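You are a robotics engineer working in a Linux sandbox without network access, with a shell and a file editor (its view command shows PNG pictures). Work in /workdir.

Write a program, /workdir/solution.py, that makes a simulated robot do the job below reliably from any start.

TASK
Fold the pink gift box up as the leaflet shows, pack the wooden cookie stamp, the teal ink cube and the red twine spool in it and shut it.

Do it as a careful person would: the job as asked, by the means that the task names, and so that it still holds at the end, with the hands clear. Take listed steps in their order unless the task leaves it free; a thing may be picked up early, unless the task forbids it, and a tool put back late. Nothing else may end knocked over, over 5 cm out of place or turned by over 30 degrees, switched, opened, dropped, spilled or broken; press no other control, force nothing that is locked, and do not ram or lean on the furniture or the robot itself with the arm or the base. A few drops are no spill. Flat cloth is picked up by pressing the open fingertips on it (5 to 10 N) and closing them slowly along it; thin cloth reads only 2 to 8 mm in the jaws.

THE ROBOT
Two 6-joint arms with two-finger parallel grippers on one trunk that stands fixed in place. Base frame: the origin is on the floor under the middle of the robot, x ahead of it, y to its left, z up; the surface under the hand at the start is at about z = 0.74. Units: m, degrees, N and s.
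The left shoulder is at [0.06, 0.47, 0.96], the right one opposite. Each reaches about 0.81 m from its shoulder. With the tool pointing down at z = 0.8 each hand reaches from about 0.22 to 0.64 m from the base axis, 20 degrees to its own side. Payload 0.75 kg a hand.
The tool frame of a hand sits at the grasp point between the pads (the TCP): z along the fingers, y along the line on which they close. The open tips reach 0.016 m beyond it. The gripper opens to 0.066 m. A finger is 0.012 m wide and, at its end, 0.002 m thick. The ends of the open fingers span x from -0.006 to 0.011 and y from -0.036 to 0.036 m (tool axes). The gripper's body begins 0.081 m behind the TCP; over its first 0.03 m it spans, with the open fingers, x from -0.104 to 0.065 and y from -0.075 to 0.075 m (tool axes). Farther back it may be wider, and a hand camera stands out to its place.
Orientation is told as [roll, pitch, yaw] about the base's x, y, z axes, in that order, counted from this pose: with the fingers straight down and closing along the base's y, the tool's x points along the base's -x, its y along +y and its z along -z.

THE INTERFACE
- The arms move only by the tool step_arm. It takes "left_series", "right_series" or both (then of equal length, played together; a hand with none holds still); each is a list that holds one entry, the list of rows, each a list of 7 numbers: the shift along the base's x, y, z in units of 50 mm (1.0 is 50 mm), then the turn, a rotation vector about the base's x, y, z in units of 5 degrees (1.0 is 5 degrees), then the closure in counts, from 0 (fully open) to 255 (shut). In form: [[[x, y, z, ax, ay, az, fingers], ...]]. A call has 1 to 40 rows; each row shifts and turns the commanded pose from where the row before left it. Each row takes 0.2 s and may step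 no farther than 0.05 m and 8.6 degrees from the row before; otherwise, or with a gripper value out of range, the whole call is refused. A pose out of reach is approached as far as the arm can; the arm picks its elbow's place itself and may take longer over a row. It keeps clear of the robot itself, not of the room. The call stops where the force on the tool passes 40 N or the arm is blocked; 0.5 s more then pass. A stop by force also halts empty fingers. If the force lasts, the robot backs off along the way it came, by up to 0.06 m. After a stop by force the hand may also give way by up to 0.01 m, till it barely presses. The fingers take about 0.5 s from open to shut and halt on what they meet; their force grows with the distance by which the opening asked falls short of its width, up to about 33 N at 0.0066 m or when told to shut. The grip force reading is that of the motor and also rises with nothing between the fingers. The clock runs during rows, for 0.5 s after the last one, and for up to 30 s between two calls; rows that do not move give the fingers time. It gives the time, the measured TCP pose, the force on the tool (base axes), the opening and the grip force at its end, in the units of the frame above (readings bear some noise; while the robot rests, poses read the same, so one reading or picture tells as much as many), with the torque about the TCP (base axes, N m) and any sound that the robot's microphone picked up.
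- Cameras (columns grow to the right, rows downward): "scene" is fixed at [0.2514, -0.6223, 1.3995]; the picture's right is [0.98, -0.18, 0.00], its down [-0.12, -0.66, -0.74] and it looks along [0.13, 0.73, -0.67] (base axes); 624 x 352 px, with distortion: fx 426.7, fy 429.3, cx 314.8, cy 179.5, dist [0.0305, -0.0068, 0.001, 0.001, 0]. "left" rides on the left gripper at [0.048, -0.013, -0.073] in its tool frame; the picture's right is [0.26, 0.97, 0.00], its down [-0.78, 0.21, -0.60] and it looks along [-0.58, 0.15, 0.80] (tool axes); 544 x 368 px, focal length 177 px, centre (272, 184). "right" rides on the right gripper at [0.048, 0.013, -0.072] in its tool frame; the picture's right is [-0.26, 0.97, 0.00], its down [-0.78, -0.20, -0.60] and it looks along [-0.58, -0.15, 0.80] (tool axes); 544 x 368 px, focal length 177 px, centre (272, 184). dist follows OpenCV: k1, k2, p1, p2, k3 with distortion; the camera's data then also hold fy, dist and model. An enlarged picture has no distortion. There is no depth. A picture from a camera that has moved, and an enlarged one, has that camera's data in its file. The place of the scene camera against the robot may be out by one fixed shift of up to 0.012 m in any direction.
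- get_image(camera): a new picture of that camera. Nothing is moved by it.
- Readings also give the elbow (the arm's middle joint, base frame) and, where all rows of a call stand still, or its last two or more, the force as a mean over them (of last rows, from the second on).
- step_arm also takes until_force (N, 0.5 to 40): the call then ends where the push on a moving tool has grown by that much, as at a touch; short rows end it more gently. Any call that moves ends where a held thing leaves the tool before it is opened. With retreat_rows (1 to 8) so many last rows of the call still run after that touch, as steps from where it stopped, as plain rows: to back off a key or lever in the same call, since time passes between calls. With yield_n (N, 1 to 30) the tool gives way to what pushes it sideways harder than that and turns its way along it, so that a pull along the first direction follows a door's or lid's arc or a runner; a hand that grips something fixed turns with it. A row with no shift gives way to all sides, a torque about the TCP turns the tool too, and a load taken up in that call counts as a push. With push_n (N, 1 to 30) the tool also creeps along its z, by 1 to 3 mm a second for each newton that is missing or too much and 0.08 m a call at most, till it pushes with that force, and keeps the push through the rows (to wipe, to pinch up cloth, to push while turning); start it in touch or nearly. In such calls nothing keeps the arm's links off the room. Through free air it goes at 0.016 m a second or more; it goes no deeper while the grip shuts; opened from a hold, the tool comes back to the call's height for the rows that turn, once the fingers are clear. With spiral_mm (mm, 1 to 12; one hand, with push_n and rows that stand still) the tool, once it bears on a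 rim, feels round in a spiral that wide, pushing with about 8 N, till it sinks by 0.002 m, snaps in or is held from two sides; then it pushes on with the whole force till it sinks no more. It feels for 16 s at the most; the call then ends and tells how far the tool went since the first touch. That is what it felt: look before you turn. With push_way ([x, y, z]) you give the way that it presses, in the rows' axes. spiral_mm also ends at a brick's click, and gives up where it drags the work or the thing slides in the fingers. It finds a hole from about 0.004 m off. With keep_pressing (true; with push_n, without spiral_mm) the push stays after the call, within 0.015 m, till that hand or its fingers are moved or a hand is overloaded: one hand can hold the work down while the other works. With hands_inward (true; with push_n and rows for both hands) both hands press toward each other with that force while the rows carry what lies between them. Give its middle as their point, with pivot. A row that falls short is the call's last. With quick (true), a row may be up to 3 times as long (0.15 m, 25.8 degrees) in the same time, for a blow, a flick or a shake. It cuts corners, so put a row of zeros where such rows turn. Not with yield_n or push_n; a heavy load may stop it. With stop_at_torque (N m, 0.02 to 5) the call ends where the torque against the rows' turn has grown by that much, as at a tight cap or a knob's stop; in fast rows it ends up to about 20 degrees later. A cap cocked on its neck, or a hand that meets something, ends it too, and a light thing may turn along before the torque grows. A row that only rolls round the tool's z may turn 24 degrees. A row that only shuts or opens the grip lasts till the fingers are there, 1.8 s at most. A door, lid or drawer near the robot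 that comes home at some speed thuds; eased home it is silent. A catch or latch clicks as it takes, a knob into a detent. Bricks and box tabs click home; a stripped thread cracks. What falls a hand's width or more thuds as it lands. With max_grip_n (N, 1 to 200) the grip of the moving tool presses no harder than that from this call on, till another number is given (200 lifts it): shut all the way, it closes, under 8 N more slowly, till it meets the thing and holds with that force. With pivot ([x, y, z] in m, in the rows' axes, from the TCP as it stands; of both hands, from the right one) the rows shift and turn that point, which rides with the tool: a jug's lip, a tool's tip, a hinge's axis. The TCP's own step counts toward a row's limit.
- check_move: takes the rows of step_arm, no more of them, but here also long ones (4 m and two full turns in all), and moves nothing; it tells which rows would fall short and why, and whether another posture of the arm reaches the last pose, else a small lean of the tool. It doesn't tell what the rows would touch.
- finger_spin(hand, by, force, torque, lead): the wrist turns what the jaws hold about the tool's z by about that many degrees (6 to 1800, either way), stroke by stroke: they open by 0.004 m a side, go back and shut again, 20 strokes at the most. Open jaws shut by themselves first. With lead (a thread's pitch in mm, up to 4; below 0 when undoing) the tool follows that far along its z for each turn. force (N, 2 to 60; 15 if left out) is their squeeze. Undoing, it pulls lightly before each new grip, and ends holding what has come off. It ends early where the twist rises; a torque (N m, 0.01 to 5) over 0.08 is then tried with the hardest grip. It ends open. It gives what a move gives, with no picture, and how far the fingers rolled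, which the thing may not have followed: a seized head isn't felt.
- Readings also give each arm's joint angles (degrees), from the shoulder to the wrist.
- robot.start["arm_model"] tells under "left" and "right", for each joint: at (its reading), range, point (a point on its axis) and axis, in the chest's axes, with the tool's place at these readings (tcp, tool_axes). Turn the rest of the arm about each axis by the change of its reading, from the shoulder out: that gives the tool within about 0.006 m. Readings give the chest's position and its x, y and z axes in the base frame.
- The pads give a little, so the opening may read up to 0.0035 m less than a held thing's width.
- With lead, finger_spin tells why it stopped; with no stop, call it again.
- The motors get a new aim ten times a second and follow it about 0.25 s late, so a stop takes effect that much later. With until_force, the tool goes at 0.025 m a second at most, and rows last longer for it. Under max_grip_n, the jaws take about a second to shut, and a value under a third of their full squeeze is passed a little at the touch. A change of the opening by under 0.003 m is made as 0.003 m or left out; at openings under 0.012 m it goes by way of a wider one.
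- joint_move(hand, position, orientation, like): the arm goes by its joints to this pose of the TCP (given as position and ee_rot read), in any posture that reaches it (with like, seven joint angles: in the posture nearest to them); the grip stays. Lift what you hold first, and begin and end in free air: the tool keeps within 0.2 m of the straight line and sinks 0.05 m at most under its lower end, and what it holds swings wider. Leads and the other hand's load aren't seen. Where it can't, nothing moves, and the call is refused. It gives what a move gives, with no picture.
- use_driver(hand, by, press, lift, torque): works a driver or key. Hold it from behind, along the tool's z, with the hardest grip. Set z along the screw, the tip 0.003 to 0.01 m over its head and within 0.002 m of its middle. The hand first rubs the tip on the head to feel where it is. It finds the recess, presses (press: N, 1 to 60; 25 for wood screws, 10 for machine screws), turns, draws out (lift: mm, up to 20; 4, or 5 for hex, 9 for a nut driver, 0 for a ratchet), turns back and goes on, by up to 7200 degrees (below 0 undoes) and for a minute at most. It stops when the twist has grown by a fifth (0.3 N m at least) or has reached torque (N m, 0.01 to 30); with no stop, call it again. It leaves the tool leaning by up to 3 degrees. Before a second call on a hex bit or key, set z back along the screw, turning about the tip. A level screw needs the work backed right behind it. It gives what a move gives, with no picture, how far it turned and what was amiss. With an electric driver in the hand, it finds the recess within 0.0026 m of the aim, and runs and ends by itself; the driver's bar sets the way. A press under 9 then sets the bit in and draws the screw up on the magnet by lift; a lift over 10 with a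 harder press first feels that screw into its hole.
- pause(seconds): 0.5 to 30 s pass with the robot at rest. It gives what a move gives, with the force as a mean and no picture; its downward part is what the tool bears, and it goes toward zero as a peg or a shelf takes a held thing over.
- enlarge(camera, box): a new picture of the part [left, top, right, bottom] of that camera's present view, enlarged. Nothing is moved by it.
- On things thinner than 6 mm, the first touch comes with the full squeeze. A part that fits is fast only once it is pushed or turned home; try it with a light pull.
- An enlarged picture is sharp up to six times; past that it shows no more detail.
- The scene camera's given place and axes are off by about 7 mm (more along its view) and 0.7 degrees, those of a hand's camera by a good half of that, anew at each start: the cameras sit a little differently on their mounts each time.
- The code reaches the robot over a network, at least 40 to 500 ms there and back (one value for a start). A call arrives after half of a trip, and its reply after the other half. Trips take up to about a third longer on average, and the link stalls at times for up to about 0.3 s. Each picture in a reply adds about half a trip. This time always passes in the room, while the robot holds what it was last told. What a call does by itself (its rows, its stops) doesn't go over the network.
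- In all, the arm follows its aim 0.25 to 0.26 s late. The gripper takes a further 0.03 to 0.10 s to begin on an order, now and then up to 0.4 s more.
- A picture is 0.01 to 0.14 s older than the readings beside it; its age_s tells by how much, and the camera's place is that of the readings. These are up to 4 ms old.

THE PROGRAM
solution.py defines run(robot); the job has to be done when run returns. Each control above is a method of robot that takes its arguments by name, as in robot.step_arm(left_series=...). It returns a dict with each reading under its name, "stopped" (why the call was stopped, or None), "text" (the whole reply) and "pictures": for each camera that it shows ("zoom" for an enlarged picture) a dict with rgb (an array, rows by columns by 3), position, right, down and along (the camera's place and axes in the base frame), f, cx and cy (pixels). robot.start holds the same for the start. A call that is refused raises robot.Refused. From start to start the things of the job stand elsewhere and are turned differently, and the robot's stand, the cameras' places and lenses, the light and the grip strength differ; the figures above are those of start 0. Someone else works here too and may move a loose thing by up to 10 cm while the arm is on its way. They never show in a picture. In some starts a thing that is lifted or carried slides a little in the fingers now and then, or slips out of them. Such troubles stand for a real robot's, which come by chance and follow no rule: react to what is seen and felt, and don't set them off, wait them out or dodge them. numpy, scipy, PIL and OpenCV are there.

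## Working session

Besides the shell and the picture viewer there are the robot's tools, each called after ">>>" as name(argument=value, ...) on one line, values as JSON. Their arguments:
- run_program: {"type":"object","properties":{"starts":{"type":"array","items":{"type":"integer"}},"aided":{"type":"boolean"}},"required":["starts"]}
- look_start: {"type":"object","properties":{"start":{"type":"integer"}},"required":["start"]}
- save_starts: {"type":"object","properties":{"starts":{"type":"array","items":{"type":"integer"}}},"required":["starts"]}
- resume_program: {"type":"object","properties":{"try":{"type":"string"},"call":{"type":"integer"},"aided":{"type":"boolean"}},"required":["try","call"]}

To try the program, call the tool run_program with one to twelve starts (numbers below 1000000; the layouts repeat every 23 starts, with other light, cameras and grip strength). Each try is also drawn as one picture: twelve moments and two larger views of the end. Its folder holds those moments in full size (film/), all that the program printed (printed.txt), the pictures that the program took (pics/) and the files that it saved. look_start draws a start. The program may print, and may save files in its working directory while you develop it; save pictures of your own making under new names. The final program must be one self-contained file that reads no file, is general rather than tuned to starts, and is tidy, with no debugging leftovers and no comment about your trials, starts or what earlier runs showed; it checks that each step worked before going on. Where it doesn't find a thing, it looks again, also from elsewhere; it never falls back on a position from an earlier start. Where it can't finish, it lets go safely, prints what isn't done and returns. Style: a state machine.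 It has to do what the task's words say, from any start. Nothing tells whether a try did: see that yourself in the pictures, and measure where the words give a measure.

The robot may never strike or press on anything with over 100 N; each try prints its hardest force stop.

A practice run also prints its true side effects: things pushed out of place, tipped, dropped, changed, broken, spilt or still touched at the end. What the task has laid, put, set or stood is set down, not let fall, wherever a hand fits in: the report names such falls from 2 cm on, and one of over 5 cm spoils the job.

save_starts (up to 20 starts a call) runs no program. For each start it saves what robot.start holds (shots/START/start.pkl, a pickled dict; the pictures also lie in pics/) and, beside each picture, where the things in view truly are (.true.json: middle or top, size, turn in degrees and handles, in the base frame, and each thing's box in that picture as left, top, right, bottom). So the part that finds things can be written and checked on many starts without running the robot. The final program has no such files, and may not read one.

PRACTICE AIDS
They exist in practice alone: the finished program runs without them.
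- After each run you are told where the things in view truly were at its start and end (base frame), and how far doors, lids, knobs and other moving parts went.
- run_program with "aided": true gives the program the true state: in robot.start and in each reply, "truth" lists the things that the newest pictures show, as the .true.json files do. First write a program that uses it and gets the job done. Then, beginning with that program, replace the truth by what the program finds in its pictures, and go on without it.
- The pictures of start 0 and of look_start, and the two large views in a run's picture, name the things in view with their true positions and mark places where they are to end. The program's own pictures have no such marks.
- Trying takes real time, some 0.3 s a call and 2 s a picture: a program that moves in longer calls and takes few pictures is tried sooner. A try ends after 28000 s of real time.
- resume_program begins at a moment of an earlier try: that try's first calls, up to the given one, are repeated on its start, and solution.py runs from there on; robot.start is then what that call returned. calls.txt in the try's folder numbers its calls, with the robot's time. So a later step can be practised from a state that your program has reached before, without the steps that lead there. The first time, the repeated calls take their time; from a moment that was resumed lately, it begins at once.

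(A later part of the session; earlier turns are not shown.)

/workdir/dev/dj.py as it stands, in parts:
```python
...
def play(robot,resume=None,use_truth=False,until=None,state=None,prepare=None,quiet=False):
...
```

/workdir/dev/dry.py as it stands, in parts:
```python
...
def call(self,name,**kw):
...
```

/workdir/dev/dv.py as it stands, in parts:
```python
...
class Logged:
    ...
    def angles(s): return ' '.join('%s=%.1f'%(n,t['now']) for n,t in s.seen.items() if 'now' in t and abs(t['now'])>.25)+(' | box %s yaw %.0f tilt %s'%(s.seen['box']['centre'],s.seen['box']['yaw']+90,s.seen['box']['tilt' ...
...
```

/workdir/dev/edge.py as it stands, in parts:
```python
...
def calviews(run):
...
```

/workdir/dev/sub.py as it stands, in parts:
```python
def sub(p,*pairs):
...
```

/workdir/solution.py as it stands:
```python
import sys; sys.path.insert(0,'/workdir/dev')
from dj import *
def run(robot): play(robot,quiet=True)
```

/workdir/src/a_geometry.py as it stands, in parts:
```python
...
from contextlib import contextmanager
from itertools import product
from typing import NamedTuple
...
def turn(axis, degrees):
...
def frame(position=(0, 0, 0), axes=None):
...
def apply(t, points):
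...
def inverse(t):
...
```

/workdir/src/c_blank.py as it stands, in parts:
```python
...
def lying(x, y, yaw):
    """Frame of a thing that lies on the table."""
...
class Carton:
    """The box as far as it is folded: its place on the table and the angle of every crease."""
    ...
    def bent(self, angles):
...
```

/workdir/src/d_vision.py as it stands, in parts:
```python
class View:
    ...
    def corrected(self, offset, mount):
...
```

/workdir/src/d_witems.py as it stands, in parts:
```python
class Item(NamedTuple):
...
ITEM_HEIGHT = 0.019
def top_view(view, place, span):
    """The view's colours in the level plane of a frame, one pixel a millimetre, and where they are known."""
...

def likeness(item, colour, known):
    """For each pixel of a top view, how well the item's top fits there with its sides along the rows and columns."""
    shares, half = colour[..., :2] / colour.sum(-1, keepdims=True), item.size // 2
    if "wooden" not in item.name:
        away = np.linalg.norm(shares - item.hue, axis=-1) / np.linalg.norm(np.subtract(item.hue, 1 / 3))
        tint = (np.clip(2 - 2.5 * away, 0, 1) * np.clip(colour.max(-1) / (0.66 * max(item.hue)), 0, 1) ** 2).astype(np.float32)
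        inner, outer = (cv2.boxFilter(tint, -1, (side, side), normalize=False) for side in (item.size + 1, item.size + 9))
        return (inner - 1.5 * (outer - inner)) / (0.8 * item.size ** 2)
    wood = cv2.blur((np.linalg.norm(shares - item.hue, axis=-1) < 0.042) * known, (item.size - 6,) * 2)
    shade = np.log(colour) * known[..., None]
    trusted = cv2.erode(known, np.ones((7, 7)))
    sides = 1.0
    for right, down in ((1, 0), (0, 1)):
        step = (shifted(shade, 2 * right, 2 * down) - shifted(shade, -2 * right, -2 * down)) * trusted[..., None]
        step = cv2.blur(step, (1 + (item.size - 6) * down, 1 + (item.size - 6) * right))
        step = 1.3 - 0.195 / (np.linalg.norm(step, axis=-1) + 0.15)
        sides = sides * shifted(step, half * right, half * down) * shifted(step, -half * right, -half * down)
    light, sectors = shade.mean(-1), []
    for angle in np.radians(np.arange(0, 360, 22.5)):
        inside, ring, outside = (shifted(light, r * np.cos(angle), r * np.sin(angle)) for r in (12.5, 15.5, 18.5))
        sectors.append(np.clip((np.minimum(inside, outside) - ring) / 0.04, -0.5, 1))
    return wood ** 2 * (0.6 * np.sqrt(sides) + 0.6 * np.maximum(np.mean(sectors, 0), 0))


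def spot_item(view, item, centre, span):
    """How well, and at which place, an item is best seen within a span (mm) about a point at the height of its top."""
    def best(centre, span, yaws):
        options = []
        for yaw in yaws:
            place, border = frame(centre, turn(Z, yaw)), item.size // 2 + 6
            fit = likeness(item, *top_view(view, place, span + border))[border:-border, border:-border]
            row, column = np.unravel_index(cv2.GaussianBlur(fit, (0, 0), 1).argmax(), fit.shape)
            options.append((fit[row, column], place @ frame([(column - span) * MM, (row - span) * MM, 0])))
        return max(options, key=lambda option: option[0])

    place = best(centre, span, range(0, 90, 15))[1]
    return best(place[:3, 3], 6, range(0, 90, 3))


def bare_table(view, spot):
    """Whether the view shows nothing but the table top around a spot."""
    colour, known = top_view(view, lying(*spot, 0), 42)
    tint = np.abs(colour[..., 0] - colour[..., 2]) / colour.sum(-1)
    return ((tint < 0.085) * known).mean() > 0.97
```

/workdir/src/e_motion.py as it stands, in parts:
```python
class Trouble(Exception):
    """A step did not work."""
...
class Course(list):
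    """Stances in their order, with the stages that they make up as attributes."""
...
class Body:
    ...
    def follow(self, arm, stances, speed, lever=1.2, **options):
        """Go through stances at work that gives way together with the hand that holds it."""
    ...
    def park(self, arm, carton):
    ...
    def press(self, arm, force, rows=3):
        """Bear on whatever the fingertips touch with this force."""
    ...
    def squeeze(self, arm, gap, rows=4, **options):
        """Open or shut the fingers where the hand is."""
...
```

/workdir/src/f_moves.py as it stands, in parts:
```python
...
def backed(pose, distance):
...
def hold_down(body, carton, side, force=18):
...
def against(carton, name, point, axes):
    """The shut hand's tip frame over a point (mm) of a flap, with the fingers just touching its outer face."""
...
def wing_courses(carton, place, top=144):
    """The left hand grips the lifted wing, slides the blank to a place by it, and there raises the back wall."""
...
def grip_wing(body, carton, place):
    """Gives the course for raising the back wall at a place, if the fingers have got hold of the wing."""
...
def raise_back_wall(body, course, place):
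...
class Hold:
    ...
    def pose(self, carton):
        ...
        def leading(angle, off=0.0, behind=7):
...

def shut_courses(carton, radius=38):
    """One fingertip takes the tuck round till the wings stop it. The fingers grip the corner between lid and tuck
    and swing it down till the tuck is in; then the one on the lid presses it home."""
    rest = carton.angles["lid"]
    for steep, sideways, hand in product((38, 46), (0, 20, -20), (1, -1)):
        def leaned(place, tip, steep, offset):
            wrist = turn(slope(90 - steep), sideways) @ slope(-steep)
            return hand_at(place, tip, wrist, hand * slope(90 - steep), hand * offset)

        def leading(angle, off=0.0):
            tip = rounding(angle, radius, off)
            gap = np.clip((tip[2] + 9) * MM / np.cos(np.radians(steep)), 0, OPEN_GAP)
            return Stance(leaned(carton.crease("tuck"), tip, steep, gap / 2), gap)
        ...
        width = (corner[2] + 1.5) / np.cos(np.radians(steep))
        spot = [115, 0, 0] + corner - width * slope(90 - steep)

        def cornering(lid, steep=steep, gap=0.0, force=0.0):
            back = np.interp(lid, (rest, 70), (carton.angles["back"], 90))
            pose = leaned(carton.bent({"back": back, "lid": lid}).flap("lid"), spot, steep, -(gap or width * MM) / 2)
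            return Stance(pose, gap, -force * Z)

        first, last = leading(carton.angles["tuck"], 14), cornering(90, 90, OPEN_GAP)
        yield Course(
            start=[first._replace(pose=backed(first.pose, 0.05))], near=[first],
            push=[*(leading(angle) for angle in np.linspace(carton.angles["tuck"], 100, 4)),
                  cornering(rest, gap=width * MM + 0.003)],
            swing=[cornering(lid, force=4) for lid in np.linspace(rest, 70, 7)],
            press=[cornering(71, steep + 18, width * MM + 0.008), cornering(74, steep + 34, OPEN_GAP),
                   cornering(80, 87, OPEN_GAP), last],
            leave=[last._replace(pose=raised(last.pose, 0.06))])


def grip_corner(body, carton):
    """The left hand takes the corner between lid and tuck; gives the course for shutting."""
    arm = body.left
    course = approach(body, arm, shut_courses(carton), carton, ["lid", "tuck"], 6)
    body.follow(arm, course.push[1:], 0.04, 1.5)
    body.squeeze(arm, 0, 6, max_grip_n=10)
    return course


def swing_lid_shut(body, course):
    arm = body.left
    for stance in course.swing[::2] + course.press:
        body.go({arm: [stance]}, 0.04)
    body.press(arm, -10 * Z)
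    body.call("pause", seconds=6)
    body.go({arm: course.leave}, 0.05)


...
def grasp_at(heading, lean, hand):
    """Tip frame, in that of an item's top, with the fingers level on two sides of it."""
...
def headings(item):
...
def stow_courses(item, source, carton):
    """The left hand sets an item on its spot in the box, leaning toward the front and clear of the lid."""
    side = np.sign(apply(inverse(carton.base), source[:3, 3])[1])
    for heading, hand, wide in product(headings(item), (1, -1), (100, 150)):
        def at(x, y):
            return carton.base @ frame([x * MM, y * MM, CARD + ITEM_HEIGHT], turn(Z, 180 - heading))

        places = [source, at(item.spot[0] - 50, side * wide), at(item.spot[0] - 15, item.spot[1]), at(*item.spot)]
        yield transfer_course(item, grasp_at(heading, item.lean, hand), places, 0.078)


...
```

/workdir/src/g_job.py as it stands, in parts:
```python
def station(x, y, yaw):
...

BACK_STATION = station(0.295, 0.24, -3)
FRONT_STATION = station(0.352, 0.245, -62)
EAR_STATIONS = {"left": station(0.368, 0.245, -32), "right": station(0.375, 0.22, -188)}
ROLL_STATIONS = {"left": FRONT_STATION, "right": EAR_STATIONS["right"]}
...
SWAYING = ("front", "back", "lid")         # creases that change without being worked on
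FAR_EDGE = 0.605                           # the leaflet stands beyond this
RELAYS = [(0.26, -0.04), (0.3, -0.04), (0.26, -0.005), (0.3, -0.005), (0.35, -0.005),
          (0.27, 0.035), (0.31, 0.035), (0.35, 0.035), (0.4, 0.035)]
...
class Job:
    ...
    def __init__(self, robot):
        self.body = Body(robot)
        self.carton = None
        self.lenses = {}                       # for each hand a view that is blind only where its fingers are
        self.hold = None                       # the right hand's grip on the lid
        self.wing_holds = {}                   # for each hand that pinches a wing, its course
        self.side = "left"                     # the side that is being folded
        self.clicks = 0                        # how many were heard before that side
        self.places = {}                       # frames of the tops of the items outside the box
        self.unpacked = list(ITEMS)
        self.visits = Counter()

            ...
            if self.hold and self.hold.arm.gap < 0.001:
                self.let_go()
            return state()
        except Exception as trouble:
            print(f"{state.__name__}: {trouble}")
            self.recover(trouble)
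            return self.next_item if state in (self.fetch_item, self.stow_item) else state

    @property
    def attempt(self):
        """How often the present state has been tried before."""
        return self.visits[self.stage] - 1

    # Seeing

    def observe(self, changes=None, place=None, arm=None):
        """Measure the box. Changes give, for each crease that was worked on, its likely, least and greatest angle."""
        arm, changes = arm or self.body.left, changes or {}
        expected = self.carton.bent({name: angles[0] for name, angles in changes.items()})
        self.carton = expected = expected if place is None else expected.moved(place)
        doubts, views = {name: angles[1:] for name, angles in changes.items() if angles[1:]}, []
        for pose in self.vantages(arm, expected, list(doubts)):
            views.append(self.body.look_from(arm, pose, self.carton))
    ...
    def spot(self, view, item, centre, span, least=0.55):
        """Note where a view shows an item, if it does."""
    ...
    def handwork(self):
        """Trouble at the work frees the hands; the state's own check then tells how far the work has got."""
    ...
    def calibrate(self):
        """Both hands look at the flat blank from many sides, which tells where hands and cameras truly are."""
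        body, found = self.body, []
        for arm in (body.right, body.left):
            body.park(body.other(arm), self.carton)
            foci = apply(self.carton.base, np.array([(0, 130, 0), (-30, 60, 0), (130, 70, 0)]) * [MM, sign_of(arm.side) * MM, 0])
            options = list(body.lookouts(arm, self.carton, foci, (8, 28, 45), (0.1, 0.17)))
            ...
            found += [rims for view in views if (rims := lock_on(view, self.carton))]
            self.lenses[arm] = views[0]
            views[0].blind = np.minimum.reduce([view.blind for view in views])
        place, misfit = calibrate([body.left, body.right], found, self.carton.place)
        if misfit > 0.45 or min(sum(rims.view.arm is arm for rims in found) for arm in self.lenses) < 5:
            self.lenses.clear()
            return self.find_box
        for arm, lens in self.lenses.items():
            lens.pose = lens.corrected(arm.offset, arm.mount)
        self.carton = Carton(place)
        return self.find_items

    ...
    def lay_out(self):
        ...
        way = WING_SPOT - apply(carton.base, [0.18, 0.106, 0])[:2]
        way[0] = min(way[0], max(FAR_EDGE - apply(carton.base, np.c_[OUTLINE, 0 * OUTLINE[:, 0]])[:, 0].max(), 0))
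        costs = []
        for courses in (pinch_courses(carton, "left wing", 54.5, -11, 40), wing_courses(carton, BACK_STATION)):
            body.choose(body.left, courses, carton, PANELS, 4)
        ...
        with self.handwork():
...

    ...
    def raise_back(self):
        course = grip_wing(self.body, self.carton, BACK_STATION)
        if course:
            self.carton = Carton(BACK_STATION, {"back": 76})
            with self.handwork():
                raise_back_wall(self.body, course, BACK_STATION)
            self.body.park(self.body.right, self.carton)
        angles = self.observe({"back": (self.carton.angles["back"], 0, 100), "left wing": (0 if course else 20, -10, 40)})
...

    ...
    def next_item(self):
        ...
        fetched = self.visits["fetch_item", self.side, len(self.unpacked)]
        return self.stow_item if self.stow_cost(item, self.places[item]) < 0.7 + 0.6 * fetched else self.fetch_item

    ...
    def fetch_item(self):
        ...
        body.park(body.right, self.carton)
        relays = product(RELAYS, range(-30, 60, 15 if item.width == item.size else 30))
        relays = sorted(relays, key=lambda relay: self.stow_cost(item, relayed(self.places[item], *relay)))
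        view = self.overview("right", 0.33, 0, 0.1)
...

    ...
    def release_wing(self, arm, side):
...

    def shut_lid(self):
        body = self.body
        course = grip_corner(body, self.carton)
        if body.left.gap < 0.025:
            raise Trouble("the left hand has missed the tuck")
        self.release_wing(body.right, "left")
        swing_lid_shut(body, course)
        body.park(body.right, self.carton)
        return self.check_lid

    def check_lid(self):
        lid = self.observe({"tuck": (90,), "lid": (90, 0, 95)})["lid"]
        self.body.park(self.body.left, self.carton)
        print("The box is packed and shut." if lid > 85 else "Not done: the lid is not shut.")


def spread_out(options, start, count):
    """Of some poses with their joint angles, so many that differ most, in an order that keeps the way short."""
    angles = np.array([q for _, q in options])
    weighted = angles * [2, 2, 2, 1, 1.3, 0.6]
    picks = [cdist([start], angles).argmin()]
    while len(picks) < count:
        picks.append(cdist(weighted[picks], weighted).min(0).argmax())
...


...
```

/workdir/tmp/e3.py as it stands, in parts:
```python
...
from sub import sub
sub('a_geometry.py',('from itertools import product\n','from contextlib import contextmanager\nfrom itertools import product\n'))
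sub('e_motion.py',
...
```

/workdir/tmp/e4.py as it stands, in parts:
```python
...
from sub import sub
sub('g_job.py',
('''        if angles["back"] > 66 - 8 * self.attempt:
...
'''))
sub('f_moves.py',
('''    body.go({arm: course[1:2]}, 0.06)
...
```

```bash
cd /workdir; cat dev/itemeval.py; cat dev/dry.py
```

```text
"""itemeval.py runs: item scores in all hand pictures that were taken for spotting"""
import sys; sys.path.insert(0,'/workdir/dev')
from dj import *
def cases(run):
    d=rundir(run); S,_=pickle.load(open(d+'/states.pkl','rb')); log=load_log(d); n0=min(S)-1
    snaps=pickle.load(open(d+'/snaps.pkl','rb')); obs={n for o in pickle.load(open(d+'/obs.pkl','rb')) for n in range(o['n0']+1,o['n']+1)}
    for n in sorted(S):
        name,kw,r=log[n-n0]
        if name!='get_image' or n in obs or kw['camera']=='scene': continue
        V,state,*_=pickle.loads(snaps[max(k for k in snaps if k<n)])
        if n>790 or state=='next_item' and n>500 or state not in('find_items','next_item','fetch_item','stow_item'): continue
        v=View(r['pictures'][kw['camera']],pickle.loads(S[n])[0][kw['camera']]); T={t['name']:t for t in r['truth']}
        for it in (ITEMS if state=='find_items' else V['unpacked'][:1]):
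            if it.name in T: yield n,state,v,it,apply(V['G'],T[it.name]['centre']),V['carton']
if __name__=='__main__':
    for run in sys.argv[1:]:
        out=[]
        for n,state,v,it,c,box in cases(run):
            inside=(np.abs(apply(inverse(box.base),c)[:2])<[.05,.08]).all()
            sc,P=dv.spot_item(v,it,np.array([c[0]+.02,c[1]-.02,TABLE+ITEM_HEIGHT+.002]),130); e=np.linalg.norm(P[:2,3]-c[:2])*1e3
            out.append('%d%s%s:%.2f%s'%(n,it.name.split()[-1][:2],'*'*int(inside),sc,'(e%.0f)'%e if e>4 else ''))
        print(run,*out,flush=True)
"""Dry run of the Job against a kinematic stand-in: dry.py <layouts...>; with no layout, runs solution.py."""
import sys,inspect; sys.path.insert(0,'/workdir/dev')
import dv,dj
from dj import *
os.chdir('/workdir/tmp'); LAY=pickle.load(open('/workdir/dev/layouts.pkl','rb'))
class Fake:
    class Refused(Exception): pass
    rows=0
    def __init__(s,k): s.start=pickle.load(open('/workdir/shots/%d/start.pkl'%k,'rb')); s.T=LAY[k]
    def __getattr__(s,name):
        def f(**kw):
            for k in('left_series','right_series'):
                if k in kw:
                    r=np.array(kw[k][0]); assert len(r)<=40
                    a,b=np.linalg.norm(r[:,:3],axis=1).max(),np.linalg.norm(r[:,3:6],axis=1).max()*5
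                    if a>1 or b>8.6: print('!! ROW TOO LONG',a,b)
                    s.rows+=len(r)
            s.rows+=3+5*kw.get('seconds',0); c=kw.get('camera','scene')
            return {'t':s.rows/5,'text':'','stopped':None,'pictures':{c:s.start['pictures'][c]},**({'heard':'click click'} if 'roll_side' in [f.function for f in inspect.stack(0)[:12]] else {})}
        return f
_call=Body.call
def call(self,name,**kw):
    r=_call(self,name,**kw); st={f.function:f.frame for f in inspect.stack(0)[:7]}
    for a in self.arms.values():
        a.q=a.aim-a.offset
        if a.grip<255: a.gap=.066*(1-a.grip/255)
        elif a.side+'_series' in kw and 'squeeze' in st:
            a.gap=st['transfer'].f_locals['item'].width*MM if 'transfer' in st else next((g for n,g in dict(pinch_up=.062,flatten_wing=.0065,grip_corner=.045).items() if n in st),.002)
    return r
Body.call=call
def stub(F):
    b=F.T['pink gift box']; P=np.array([*b['centre'][:2],np.radians(b['yaw']+90)])
    dv.track=lambda v,c,d:(1,c); dv.sweep=lambda v,c,*a:Carton(P); dv.agreement=lambda *a:(1,99); dv.refine=lambda v,c,*a:c
    dv.lock_on=lambda v,c:type('R',(),dict(view=v))(); dv.calibrate=lambda a,f,p:(P,.1)
    t=F.T['teal ink cube']; tray=inverse(lying(*t['centre'][:2],np.radians(t['yaw'])))
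    dv.bare_table=lambda v,s:(np.abs(apply(tray,[*s,0])[:2])-[.05,.125]).max()>.045
    def spot(s,view,item,centre,span,least=0):
        fn=[f.function for f in inspect.stack(0)[:4]]; t=F.T.get(item.name) or F.T['teal ink cube']
        if 'seek' in fn: s.places[item]=frame([*t['centre'][:2],.763],turn(Z,t['yaw']))
        elif 'reach_item' in fn: s.places[item]=inspect.stack(0)[1].frame.f_locals['before']
        else: s.places[item]=s.carton.base
        return True
    DevJob.spot=spot
if len(sys.argv)>1:
    for k in map(int,sys.argv[1:]):
        F=Fake(k); stub(F); print('== layout',k); play(F)
else:
    import runpy; F=Fake(16); stub(F); runpy.run_path('/workdir/solution.py')['run'](F)
```

```bash
cd /workdir; grep -A14 "fetch_item" runs/086_start23/trace.txt | head -16 | cut -c1-130; sed -i "s/if n>790 or state=='next_item' and n>500 or state not in/if state not in/; s/if e>4 else/if e>3 else/" dev/itemeval.py; python3 dev/itemeval.py 86.11 86.14 86.23 86.24 86.26 86.29 86.35 86.40 > tmp/ie0.txt; cat tmp/ie0.txt | tr ' ' '\n' | grep -E "^86|cu|sp" | tr '\n' ' ' | sed 's/ 86\./\n86./g'
```

```text
[410 888s] fetch_item
     cube 1.04 [ 421. -205.] err -4 -0 yaw 0 tilt0
     right [300. -40.] post 0.00 (d0.49 pitch48 slack27) 
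[429 930s] stow_item
     lid=-0 Rt=81 |361 221 -188  ~ 0.99 err -0.6 -1.6 0.1 Rt81:+4
     cube 1.11 [257. -21.] err 2 -0 yaw -1 tilt0
  cost 2.0 left [] post 2.02 (d0.60 pitch66 slack1) left inner/fing64@19:9 left top/fing64@19:9 base/fing10@18:10
     cube 1.06 [255. -21.] err -0 0 yaw -1 tilt0
  cost 1.8 left [] post 1.80 (d0.60 pitch66 slack2) left inner/fing64@19:9 left top/fing64@19:9 base/fing10@18:10
     left [330. 195.] post 1.80 (d0.60 pitch66 slack2) left inner/fing64@19:9 left top/fing64@19:9 base/fing10@18:10
     cube 1.17 [328. 194.] err -1 0 yaw 1 tilt0
[454 975s] fetch_item
     spool 1.08 [ 382. -143.] err -1 -1 yaw -9 tilt0
     right [260. -40.] post 0.00 (d0.48 pitch50 slack29) 
[474 1018s] stow_item
     Rt=85 |361 221 -188  ~ 0.97 err -0.1 -1.7 0.0 
86.11 57cu:1.07(e3) 57sp:0.96 403cu:0.00(e194) 406cu:1.01 427cu:1.04(e4) 444cu*:1.20 449sp:0.92 452sp:1.06 473sp:1.05(e4) 490sp*:1.04
86.14 63cu:1.13(e7) 63sp:0.97 403cu:0.00(e35) 406cu:0.82 427cu:1.08 441cu*:1.16 446sp:1.04 449sp:1.02 470sp:1.06 487sp*:1.01
86.23 57cu:1.18(e6) 57sp:1.00(e4) 415cu:0.88(e6) 418cu:1.05(e3) 435cu:1.11 438cu:1.06 454cu*:1.15 459sp:1.05 462sp:1.08 480sp:1.06 496sp*:1.04
86.24 62cu:1.18 62sp:1.04 433cu:1.19 436cu:1.00 457cu:1.15 471cu*:1.21 476sp:1.07 479sp:1.09 497sp:1.09 514sp*:1.02
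86.26 58cu:1.06 58sp:1.01(e3) 466cu:0.00(e65) 469cu:1.09 488cu:1.00(e4) 491cu:0.92 511cu:1.01(e5) 514cu:1.12 534cu:1.02(e4) 537cu:1.12 557cu:0.98(e5) 560cu:1.12 581cu:1.12 598cu*:1.17 603sp:1.07 607sp:1.09 626sp:0.97 629sp:1.06 649sp:0.96 652sp:1.06 672sp:1.00 675sp:1.05 696sp:1.09(e3) 712sp*:1.05
86.29 58cu:1.06(e5) 58sp:0.93(e3) 454cu:0.50(e6) 457cu:0.85 476cu:1.07(e7) 479cu:0.79(e6) 498cu:1.10(e7) 501cu:0.84(e7) 521cu:1.01(e6) 524cu:0.81(e6) 545cu:1.07 562cu*:1.19 567sp:0.00(e52) 570sp:1.03 588sp:0.97(e3) 591sp:1.02 611sp:0.98 614sp:1.01 635sp:1.08 652sp*:1.02
86.35 61cu:1.05 61sp:1.04(e4) 405cu:0.91(e6) 408cu:1.06(e4) 429cu:1.09 441cu:0.00(e194) 444cu:1.15(e3) 449cu:1.11(e4) 452cu:1.03 473cu:1.10 490cu*:1.19 495sp:0.66(e6) 498sp:1.05(e6) 519sp:1.08 536sp*:1.03
86.40 59cu:0.96 59sp:1.02(e4) 455cu:1.03 458cu:0.86(e12) 478cu:1.05(e4) 481cu:0.78(e13) 503cu:1.13 506cu:1.13 522cu*:1.20 527sp:0.98(e6) 530sp:1.07 550sp:1.04 553sp:1.03(e3) 572sp:1.06 575sp:1.09 594sp:1.05 597sp:1.09 617sp:1.09 634sp*:1.02 
```

```bash
cd /workdir; cat dev/sub.py; cat > tmp/ed.py <<'E'
import sys; sys.path.insert(0,'/workdir/dev')
from sub import sub
sub('d_witems.py',
(('def likeness(item, colour, known):','    wood = cv2.blur('),'''def stencil(size, skirt):
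    """Weights for a coloured top: its sides, whose foot is seen shifted by the skirt, count neither way; a border counts against."""
    half, reach = size // 2, size // 2 + 5 + int(np.abs(skirt).max())
    weights = np.zeros((2 * reach + 1,) * 2, np.float32)
    for grown, weight, steps in ((half + 4, -1.5, 12), (half, 0, 12), (half, 1, 1)):
        for middle in np.round(np.linspace((0, 0), skirt, steps)).astype(int) + reach:
            cv2.rectangle(weights, (middle - grown).tolist(), (middle + grown).tolist(), weight, -1)
    return weights


def likeness(item, colour, known, skirt):
    """For each pixel of a top view, how well the item's top fits there with its sides along the rows and columns."""
    shares, half = colour[..., :2] / colour.sum(-1, keepdims=True), item.size // 2
    if "wooden" not in item.name:
        away = np.linalg.norm(shares - item.hue, axis=-1) / np.linalg.norm(np.subtract(item.hue, 1 / 3))
        tint = np.clip(2 - 2.5 * away, 0, 1) * np.clip(colour.max(-1) / (0.66 * max(item.hue)), 0, 1) ** 2
        return cv2.filter2D(tint.astype(np.float32), -1, stencil(item.size, skirt)) / item.size ** 2
'''),
(('    def best(centre, span, yaws):','def bare_table'),'''    def best(centre, span, yaws):
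        options = []
        for yaw in yaws:
            place = frame(centre, turn(Z, yaw))
            eye = apply(inverse(place), view.pose[:3, 3])
            skirt = np.clip(eye[:2] * ITEM_HEIGHT / (eye[2] + ITEM_HEIGHT) / MM, -30, 30) * (item.size == item.width)
            border = item.size // 2 + 6 + int(np.abs(skirt).max())
            fit = likeness(item, *top_view(view, place, span + border), skirt)[border:-border, border:-border]
            row, column = np.unravel_index(cv2.GaussianBlur(fit, (0, 0), 1).argmax(), fit.shape)
            options.append((fit[row, column], place @ frame([(column - span) * MM, (row - span) * MM, 0])))
        return max(options, key=lambda option: option[0])

    place = best(centre, span, range(0, 90, 15))[1]
    return best(place[:3, 3], min(span, 12), range(0, 90, 3))


def table_edge(views):
    """How far ahead of the robot the table top begins, or comes out from under the stand."""
    middle, span, bare, seen = 0.25, 300, 0, 200
    for view in views:
        colour, known = top_view(view, lying(middle, 0.15, 0), span)
        red, green, blue = (colour / colour.sum(-1, keepdims=True)).transpose(2, 0, 1)
        known = known * (red + 0.8 * blue - 1.8 * green < 0.04)
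        bare = bare + (known * (np.abs(red - blue) < 0.04) * (colour.min(-1) > 0.6)).sum(0)
        seen = seen + known.sum(0)
    share, steps = bare / seen, np.arange(-90, 70)
    rises = [share[k:k + 16].mean() - share[k - 16:k].mean() for k in span + steps]
    return middle + steps[np.argmax(rises)] * MM


'''))
E
python3 tmp/ed.py; sed -n 22,60p src/d_witems.py | head -5; python3 dev/itemeval.py 86.11 86.14 86.23 86.24 86.26 86.29 86.35 86.40 > tmp/ie1.txt; cat tmp/ie1.txt | tr ' ' '\n' | grep -E "^86|cu|sp" | tr '\n' ' ' | sed 's/ 86\./\n86./g'
```

```text
def sub(p,*pairs):
    p='/workdir/src/'+p if '/' not in p else p; s=open(p).read()
    for a,b in pairs:
        if isinstance(a,tuple):
            i=s.index(a[0]); j=s.index(a[1],i) if a[1] else len(s); s=s[:i]+b+s[j:]
        else:
            assert s.count(a)==1,(p,a,s.count(a)); s=s.replace(a,b)
    open(p,'w').write(s)
    points = apply(place, np.stack([*np.meshgrid(steps, steps), 0 * np.add.outer(steps, steps)], -1))
    pixels = view.project(points).astype(np.float32)
    known = cv2.remap(1 - view.blind, pixels, None, cv2.INTER_NEAREST) * (dots(points - view.pose[:3, 3], view.pose[:3, 2]) > 0.02)
    return cv2.remap(view.colour, pixels, None, cv2.INTER_LINEAR) + 0.02, known.astype(np.float32)

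86.11 57cu:0.99 57sp:0.77 403cu:0.00(e203) 406cu:0.79 427cu:0.83(e3) 444cu*:0.97 449sp:0.73 452sp:0.85 473sp:0.84(e4) 490sp*:0.83
86.14 63cu:0.98(e6) 63sp:0.78 403cu:0.00(e41) 406cu:0.65 427cu:0.86 441cu*:0.92 446sp:0.83 449sp:0.82 470sp:0.85 487sp*:0.81
86.23 57cu:0.97(e5) 57sp:0.80(e4) 415cu:0.75(e5) 418cu:0.83(e4) 435cu:0.89 438cu:0.85 454cu*:0.93 459sp:0.84 462sp:0.86 480sp:0.85 496sp*:0.83
86.24 62cu:0.98 62sp:0.83 433cu:0.97 436cu:0.80 457cu:0.92 471cu*:0.97 476sp:0.86 479sp:0.87 497sp:0.87 514sp*:0.82
86.26 58cu:0.97 58sp:0.81(e3) 466cu:0.00(e63) 469cu:0.95 488cu:0.94(e4) 491cu:0.87 511cu:0.95(e5) 514cu:0.89 534cu:0.96(e4) 537cu:0.90 557cu:0.94(e5) 560cu:0.89 581cu:0.90 598cu*:0.94 603sp:0.85 607sp:0.87 626sp:0.78 629sp:0.85 649sp:0.77 652sp:0.85 672sp:0.80 675sp:0.84 696sp:0.87(e3) 712sp*:0.84
86.29 58cu:0.97(e3) 58sp:0.74(e3) 454cu:0.40(e6) 457cu:0.79 476cu:0.97(e5) 479cu:0.76(e5) 498cu:0.96(e5) 501cu:0.82(e6) 521cu:0.96(e6) 524cu:0.79(e6) 545cu:0.86 562cu*:0.95 567sp:0.00(e52) 570sp:0.83 588sp:0.78(e3) 591sp:0.81 611sp:0.79 614sp:0.81 635sp:0.86 652sp*:0.82
86.35 61cu:0.99 61sp:0.84(e4) 405cu:0.90 408cu:0.85(e4) 429cu:0.88 441cu:0.00(e203) 444cu:0.97(e3) 449cu:0.97 452cu:0.82 473cu:0.88 490cu*:0.95 495sp:0.53(e6) 498sp:0.84(e6) 519sp:0.87 536sp*:0.82
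86.40 59cu:0.98 59sp:0.81(e4) 455cu:0.98 458cu:0.83 478cu:0.98 481cu:0.77(e6) 503cu:0.91 506cu:0.91 522cu*:0.96 527sp:0.79(e6) 530sp:0.86 550sp:0.83 553sp:0.82(e3) 572sp:0.84 575sp:0.87 594sp:0.84 597sp:0.87 617sp:0.87 634sp*:0.81 
```

```bash
cd /workdir; cat > tmp/ed.py <<'E'
import sys; sys.path.insert(0,'/workdir/dev')
from sub import sub
sub('d_witems.py',('stencil(item.size, skirt)) / item.size ** 2','stencil(item.size, skirt)) / (0.8 * item.size ** 2)'))
sub('g_job.py',
('BACK_STATION = station(0.295, 0.24, -3)\n','BACK_STATION = station(0.295, 0.24, -3)\nBACK_MARGIN = 0.078                        # it lies at least so far from the table\'s edge\n'),
('FAR_EDGE = 0.605                           # the leaflet stands beyond this\n','FAR_EDGE = 0.605                           # the leaflet stands beyond this\n'),
("        self.lenses = {}  ","        self.edge = None                       # where the table begins\n        self.lenses = {}  "),
("        body, found = self.body, []\n","        body, found, taken = self.body, [], []\n"),
("            self.lenses[arm] = views[0]\n            views[0].blind = np.minimum.reduce([view.blind for view in views])\n",
 "            self.lenses[arm] = copy(views[0])\n            self.lenses[arm].blind = np.minimum.reduce([view.blind for view in views])\n            taken += views\n"),
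("""        for arm, lens in self.lenses.items():
            lens.pose = lens.corrected(arm.offset, arm.mount)
        self.carton = Carton(place)
""","""        for view in (*taken, *self.lenses.values()):
            view.pose = view.corrected(view.arm.offset, view.arm.mount)
        self.carton, self.edge = Carton(place), table_edge(taken)
"""),
("    # Seeing\n",'''    @property
    def back_station(self):
        return np.r_[max(BACK_STATION[0], self.edge + BACK_MARGIN), BACK_STATION[1:]]

    # Seeing
'''),
("        way[0] = min(way[0], max(FAR_EDGE - apply(carton.base, np.c_[OUTLINE, 0 * OUTLINE[:, 0]])[:, 0].max(), 0))\n",
 "        ahead = FAR_EDGE - apply(carton.base, np.c_[OUTLINE, 0 * OUTLINE[:, 0]])[:, 0].max()\n        way[0] = np.clip(way[0], min(self.edge + BACK_MARGIN - carton.place[0], 0), max(ahead, 0))\n"),
("wing_courses(carton, BACK_STATION))","wing_courses(carton, self.back_station))"),
("""        course = grip_wing(self.body, self.carton, BACK_STATION)
        if course:
            self.carton = Carton(BACK_STATION, {"back": 76})
            with self.handwork():
                raise_back_wall(self.body, course, BACK_STATION)
""","""        course = grip_wing(self.body, self.carton, self.back_station)
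        if course:
            self.carton = Carton(self.back_station, {"back": 76})
            with self.handwork():
                raise_back_wall(self.body, course, self.back_station)
"""),
("        relays = product(RELAYS, range(-30, 60, 15 if item.width == item.size else 30))\n",
 "        spots = [spot for spot in RELAYS if spot[0] > self.edge + 0.04]\n        relays = product(spots, range(-30, 60, 15 if item.width == item.size else 30))\n"),
("< 0.7 + 0.6 * fetched else","< 0.7 + 1.5 * fetched else"),
(("    def shut_lid(self):","def spread_out"),'''    def shut_lid(self):
        body = self.body
        course = grip_corner(body, self.carton)
        if body.left.gap < 0.015:
            raise Trouble("the left hand has missed the tuck")
        if self.wing_holds:
            self.release_wing(body.right, "left")
        self.carton = self.carton.bent({"lid": 90, "tuck": 90})
        with self.handwork():
            swing_lid_shut(body, course)
        body.park(body.right, self.carton)
        return self.check_lid

    def check_lid(self):
        if self.observe({"lid": (90, 0, 95)})["lid"] < 80:
            self.observe({"tuck": (65, 30, 115), "lid": (self.carton.angles["lid"], 0, 80)})
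            return self.shut_lid
        self.body.park(self.body.left, self.carton)
        print("The box is packed and shut.")


'''))
sub('a_geometry.py',("from itertools import product","from copy import copy\nfrom itertools import product"))
sub('f_moves.py',
("    for heading, hand, wide in product(headings(item), (1, -1), (100, 150)):","    for heading, hand, wide, more in product(headings(item), (1, -1), (100, 150), (0, 7)):"),
("grasp_at(heading, item.lean, hand), places, 0.078)","grasp_at(heading, item.lean + more, hand), places, 0.078)"),
("""    body.press(arm, -10 * Z)
    body.call("pause", seconds=6)
    body.go({arm: course.leave}, 0.05)
""","""    for force in (12, 18, 24, 28):
        height = arm.pose[2, 3]
        body.press(arm, -force * Z)
        body.call("pause", seconds=3)
        if force > 12 and height - arm.pose[2, 3] < 0.001:
            break
    body.press(arm, -3 * Z)
    body.go({arm: course.leave}, 0.05)
"""))
E
python3 tmp/ed.py; grep -n "copy" dev/*.py | head; grep -n "def why" -A14 dev/dv.py
```

```text
dev/dv.py:110:import copy
dev/topv.py:15:m=np.nan_to_num(np.nanpercentile(np.array(acc),70,axis=0)).astype(np.uint8)[::-1,::-1].copy()
128:def why(B,arm,course,carton,touched=()):
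129-    """posture cost and the tightest places of a course"""
130-    cost,P=arm.chain.postures([s.pose for s in course]); o=B.other(arm)
131-    C=np.array([arm_balls(arm,q,s.gap) for q,s in zip(P,course)]); rooms={}
132-    for n in PANELS if carton else ():
133-        if n not in touched:
134-            b,h=carton.beside(n,C); rooms[n]=np.hypot(np.maximum(b,0),h)-CARD/2
135-    rooms['other']=(cdist(C.reshape(-1,3),arm_balls(o,o.aim,o.gap))-ARM_RADII).min(1).reshape(len(P),-1)-.012
136-    rooms['table']=np.where(ARM_RADII>.01,C[...,2]-TABLE,1)
137-    A=np.array([arm_balls(arm,q-arm.offset,OPEN_GAP) for q in P]); rooms['stand']=np.maximum(A[...,0]-STAND[0],A[...,2]-STAND[1])-GUARD
138-    for k,(p,h) in enumerate(B.blocks): rooms['block%d'%k]=(np.abs(apply(inverse(p),C))-h).max(-1)
139-    def part(j): return 'fing%d'%-(HAND_BALLS[j,2]*1e3) if j<36 else 'rail' if j<46 else 'd405' if j<54 else 'cam' if j<56 else 'body' if j<59 else 'arm'
140-    out=[]
141-    for n,r in rooms.items():
142-        r=r-ARM_RADII; i,j=np.unravel_index(r.argmin(),r.shape); out.append((r.min(),'%s/%s@%d:%.0f'%(n,part(j),i,r.min()*1e3)))
```

```bash
cd /workdir; sed -i '/^import copy$/d' dev/dv.py; cat > tmp/ed.py <<'E'
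import sys; sys.path.insert(0,'/workdir/dev')
from sub import sub
sub('f_moves.py',
(('def shut_courses(carton, radius=38):','    for steep, sideways, hand in product((38, 46)'),'''def shut_courses(carton):
    """One fingertip takes the tuck round till the wings stop it; at a lid that stands ajar, both squeeze it round.
    The fingers grip the corner between lid and tuck and swing it down till the tuck is in; then the one on the lid
    presses it home."""
    rest = carton.angles["lid"]
    ajar, top = rest > 30, min(rest, 42)
    radius = 24 if ajar else 38
'''),
('back = np.interp(lid, (rest, 70),','back = np.interp(lid, (top, 70),'),
(('        first, last = leading(carton.angles["tuck"], 14), cornering(90, 90, OPEN_GAP)','            press=[cornering(71'),
'''        last, gripping = cornering(90, 90, OPEN_GAP), (top, steep, width * MM + 0.003)
        if ajar:
            first = cornering(rest - 2, 56, OPEN_GAP)
            push = [cornering(*shape) for shape in np.linspace((rest, 56, 0.05), gripping, 5)]
        else:
            first = leading(carton.angles["tuck"], 14)
            push = [*(leading(angle) for angle in np.linspace(carton.angles["tuck"], 100, 4)[1:]), cornering(*gripping)]
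        yield Course(
            start=[first._replace(pose=backed(first.pose, 0.05))], near=[first], push=push,
            swing=[cornering(lid, force=4) for lid in np.linspace(top, 70, 7)],
'''),
('    body.follow(arm, course.push[1:], 0.04, 1.5)','    body.follow(arm, course.push, 0.04, 1.5)'),
('carton, ["lid", "tuck"], 6)\n    body.follow','carton, ["lid", "tuck"], 5)\n    body.follow'))
E
python3 tmp/ed.py; python3 - <<'E'
import sys; sys.path.insert(0,'/workdir/dev')
from edge import *
for run in "86.11 86.14 86.23 86.24 86.26 86.27 86.28 86.29 86.31 86.35 86.40 86.41 84.32 83.9".split(): print(run,round(table_edge(calviews(run)),3),end='; ')
E
sed -i "s/    dv.lock_on=/    dv.table_edge=lambda v:.252 if F.k in(3,6,9,17) else .205 if F.k in(5,18) else .18\n    dv.lock_on=/; s/s.T=LAY\[k\]/s.T=LAY[k]; s.k=k/" dev/dry.py; time python3 dev/dry.py 3 6 9 17 2>&1 | grep -v "^     [A-Za-z]*=" | grep -E "==|cost|route|!!|: |lay_out|Error|end" | cut -c1-150
```

```text
86.11 0.181; 86.14 0.176; 86.23 0.179; 86.24 0.177; 86.26 0.253; 86.27 0.177; 86.28 0.209; 86.29 0.255; 86.31 0.187; 86.35 0.182; 86.40 0.253; 86.41 0.204; 84.32 0.256; 83.9 0.255; == layout 3
[59 107s] lay_out
[71 125s] lay_out
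  cost 0.9 left ['right front ear'] post 0.04 (d0.53 pitch50 slack23) right back ear/fing32@10:1 front/fing64@8:4
[512 978s] end, real 44s
== layout 6
[58 99s] lay_out
  cost 0.9 left ['right front ear'] post 0.04 (d0.53 pitch50 slack23) right back ear/fing32@10:1 front/fing64@8:4
[501 954s] end, real 44s
== layout 9
[61 104s] lay_out
[73 124s] lay_out
[513 991s] end, real 43s
== layout 17
[59 108s] lay_out
[71 130s] lay_out
  cost 0.9 left ['right front ear'] post 0.04 (d0.53 pitch50 slack23) right back ear/fing32@10:1 front/fing64@8:4
[515 985s] end, real 43s
real	2m56.784s
user	2m56.737s
sys	0m0.188s
```

```bash
cd /workdir; cat > dev/faults.py <<'E'
"""Practice only: mishaps made by hand, to exercise the recovery paths."""
import dv
from dv import *
def once(name,f,nth=1):
    old=getattr(dv,name); n=[0]
    def g(*a,**k):
        n[0]+=1
        if n[0]==nth: print('fault:',name); return f(old,*a,**k)
        return old(*a,**k)
    setattr(dv,name,g)
def tuck():
    def f(old,body,course):
        course.swing=[s._replace(gap=OPEN_GAP) for s in course.swing]; course.press=[s._replace(gap=OPEN_GAP) for s in course.press]
        body.squeeze(body.left,OPEN_GAP,5); old(body,course)
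    once('swing_lid_shut',f)
def wing(k):
    def f(old,body,course,place):
        arm=body.left; body.go({arm:course.slide[:4 if k else 2]},.06)
        if k:
            blank=Carton(place); blank.coming=[blank.bent({"back":a}) for a in range(70,151,10)]; hold_down(body,blank,'right'); body.go({arm:course.swing[:k]},.06)
        body.squeeze(arm,.03,3); body.move(arm,[backed(arm.target,.04)]); body.squeeze(arm,0,3); raise Trouble('the fingers have lost their hold')
    once('raise_back_wall',f)
def drop(nth,share):
    def f(old,body,arm,item,course):
        move=body.move
        def m(a,poses,*r,**k):
            del body.move; j=int(len(poses)*share); move(a,poses[:j],*r,**k); body.squeeze(a,OPEN_GAP,3); body.squeeze(a,0,4); move(a,poses[j:],*r,**k)
        body.move=m
        return old(body,arm,item,course)
    once('transfer',f,nth)
def hold(name,nth=1):
    def f(old,body,*a,**k):
        arm=body.right; p=arm.target; body.press(arm,0*Z); body.squeeze(arm,.03,3); body.move(arm,[backed(p,.1)]); body.squeeze(arm,0,4); return old(body,*a,**k)
    once(name,f,nth)
def lost_carry(nth):
    def f(old,body,carton,places):
        old(body,carton,[carton.place+.55*(places[-1]-carton.place)]); raise Trouble('the fingers have lost their hold')
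    once('carry',f,nth)
E
cat > solution.py <<'E'
import sys,os; sys.path.insert(0,'/workdir/dev')
from dj import *
import faults as F
def run(robot):
    s=int(os.getcwd().split('start')[-1])
    if s in(25,34): F.tuck()
    if s==25: F.wing(0)
    if s==30: F.wing(7); F.drop(2,.55)
    if s==36: F.drop(3,.5); F.drop(7,.3); F.lost_carry(1)
    if s==38: F.wing(11); F.drop(4,.75)
    if s==39: F.hold('push_ear',2)
    if s==42: F.lost_carry(2); F.drop(6,.6)
    if s==34: F.drop(1,.3)
    play(robot,quiet=True)
E
cp -r src keep/src_087
```

```text
(no output)
```

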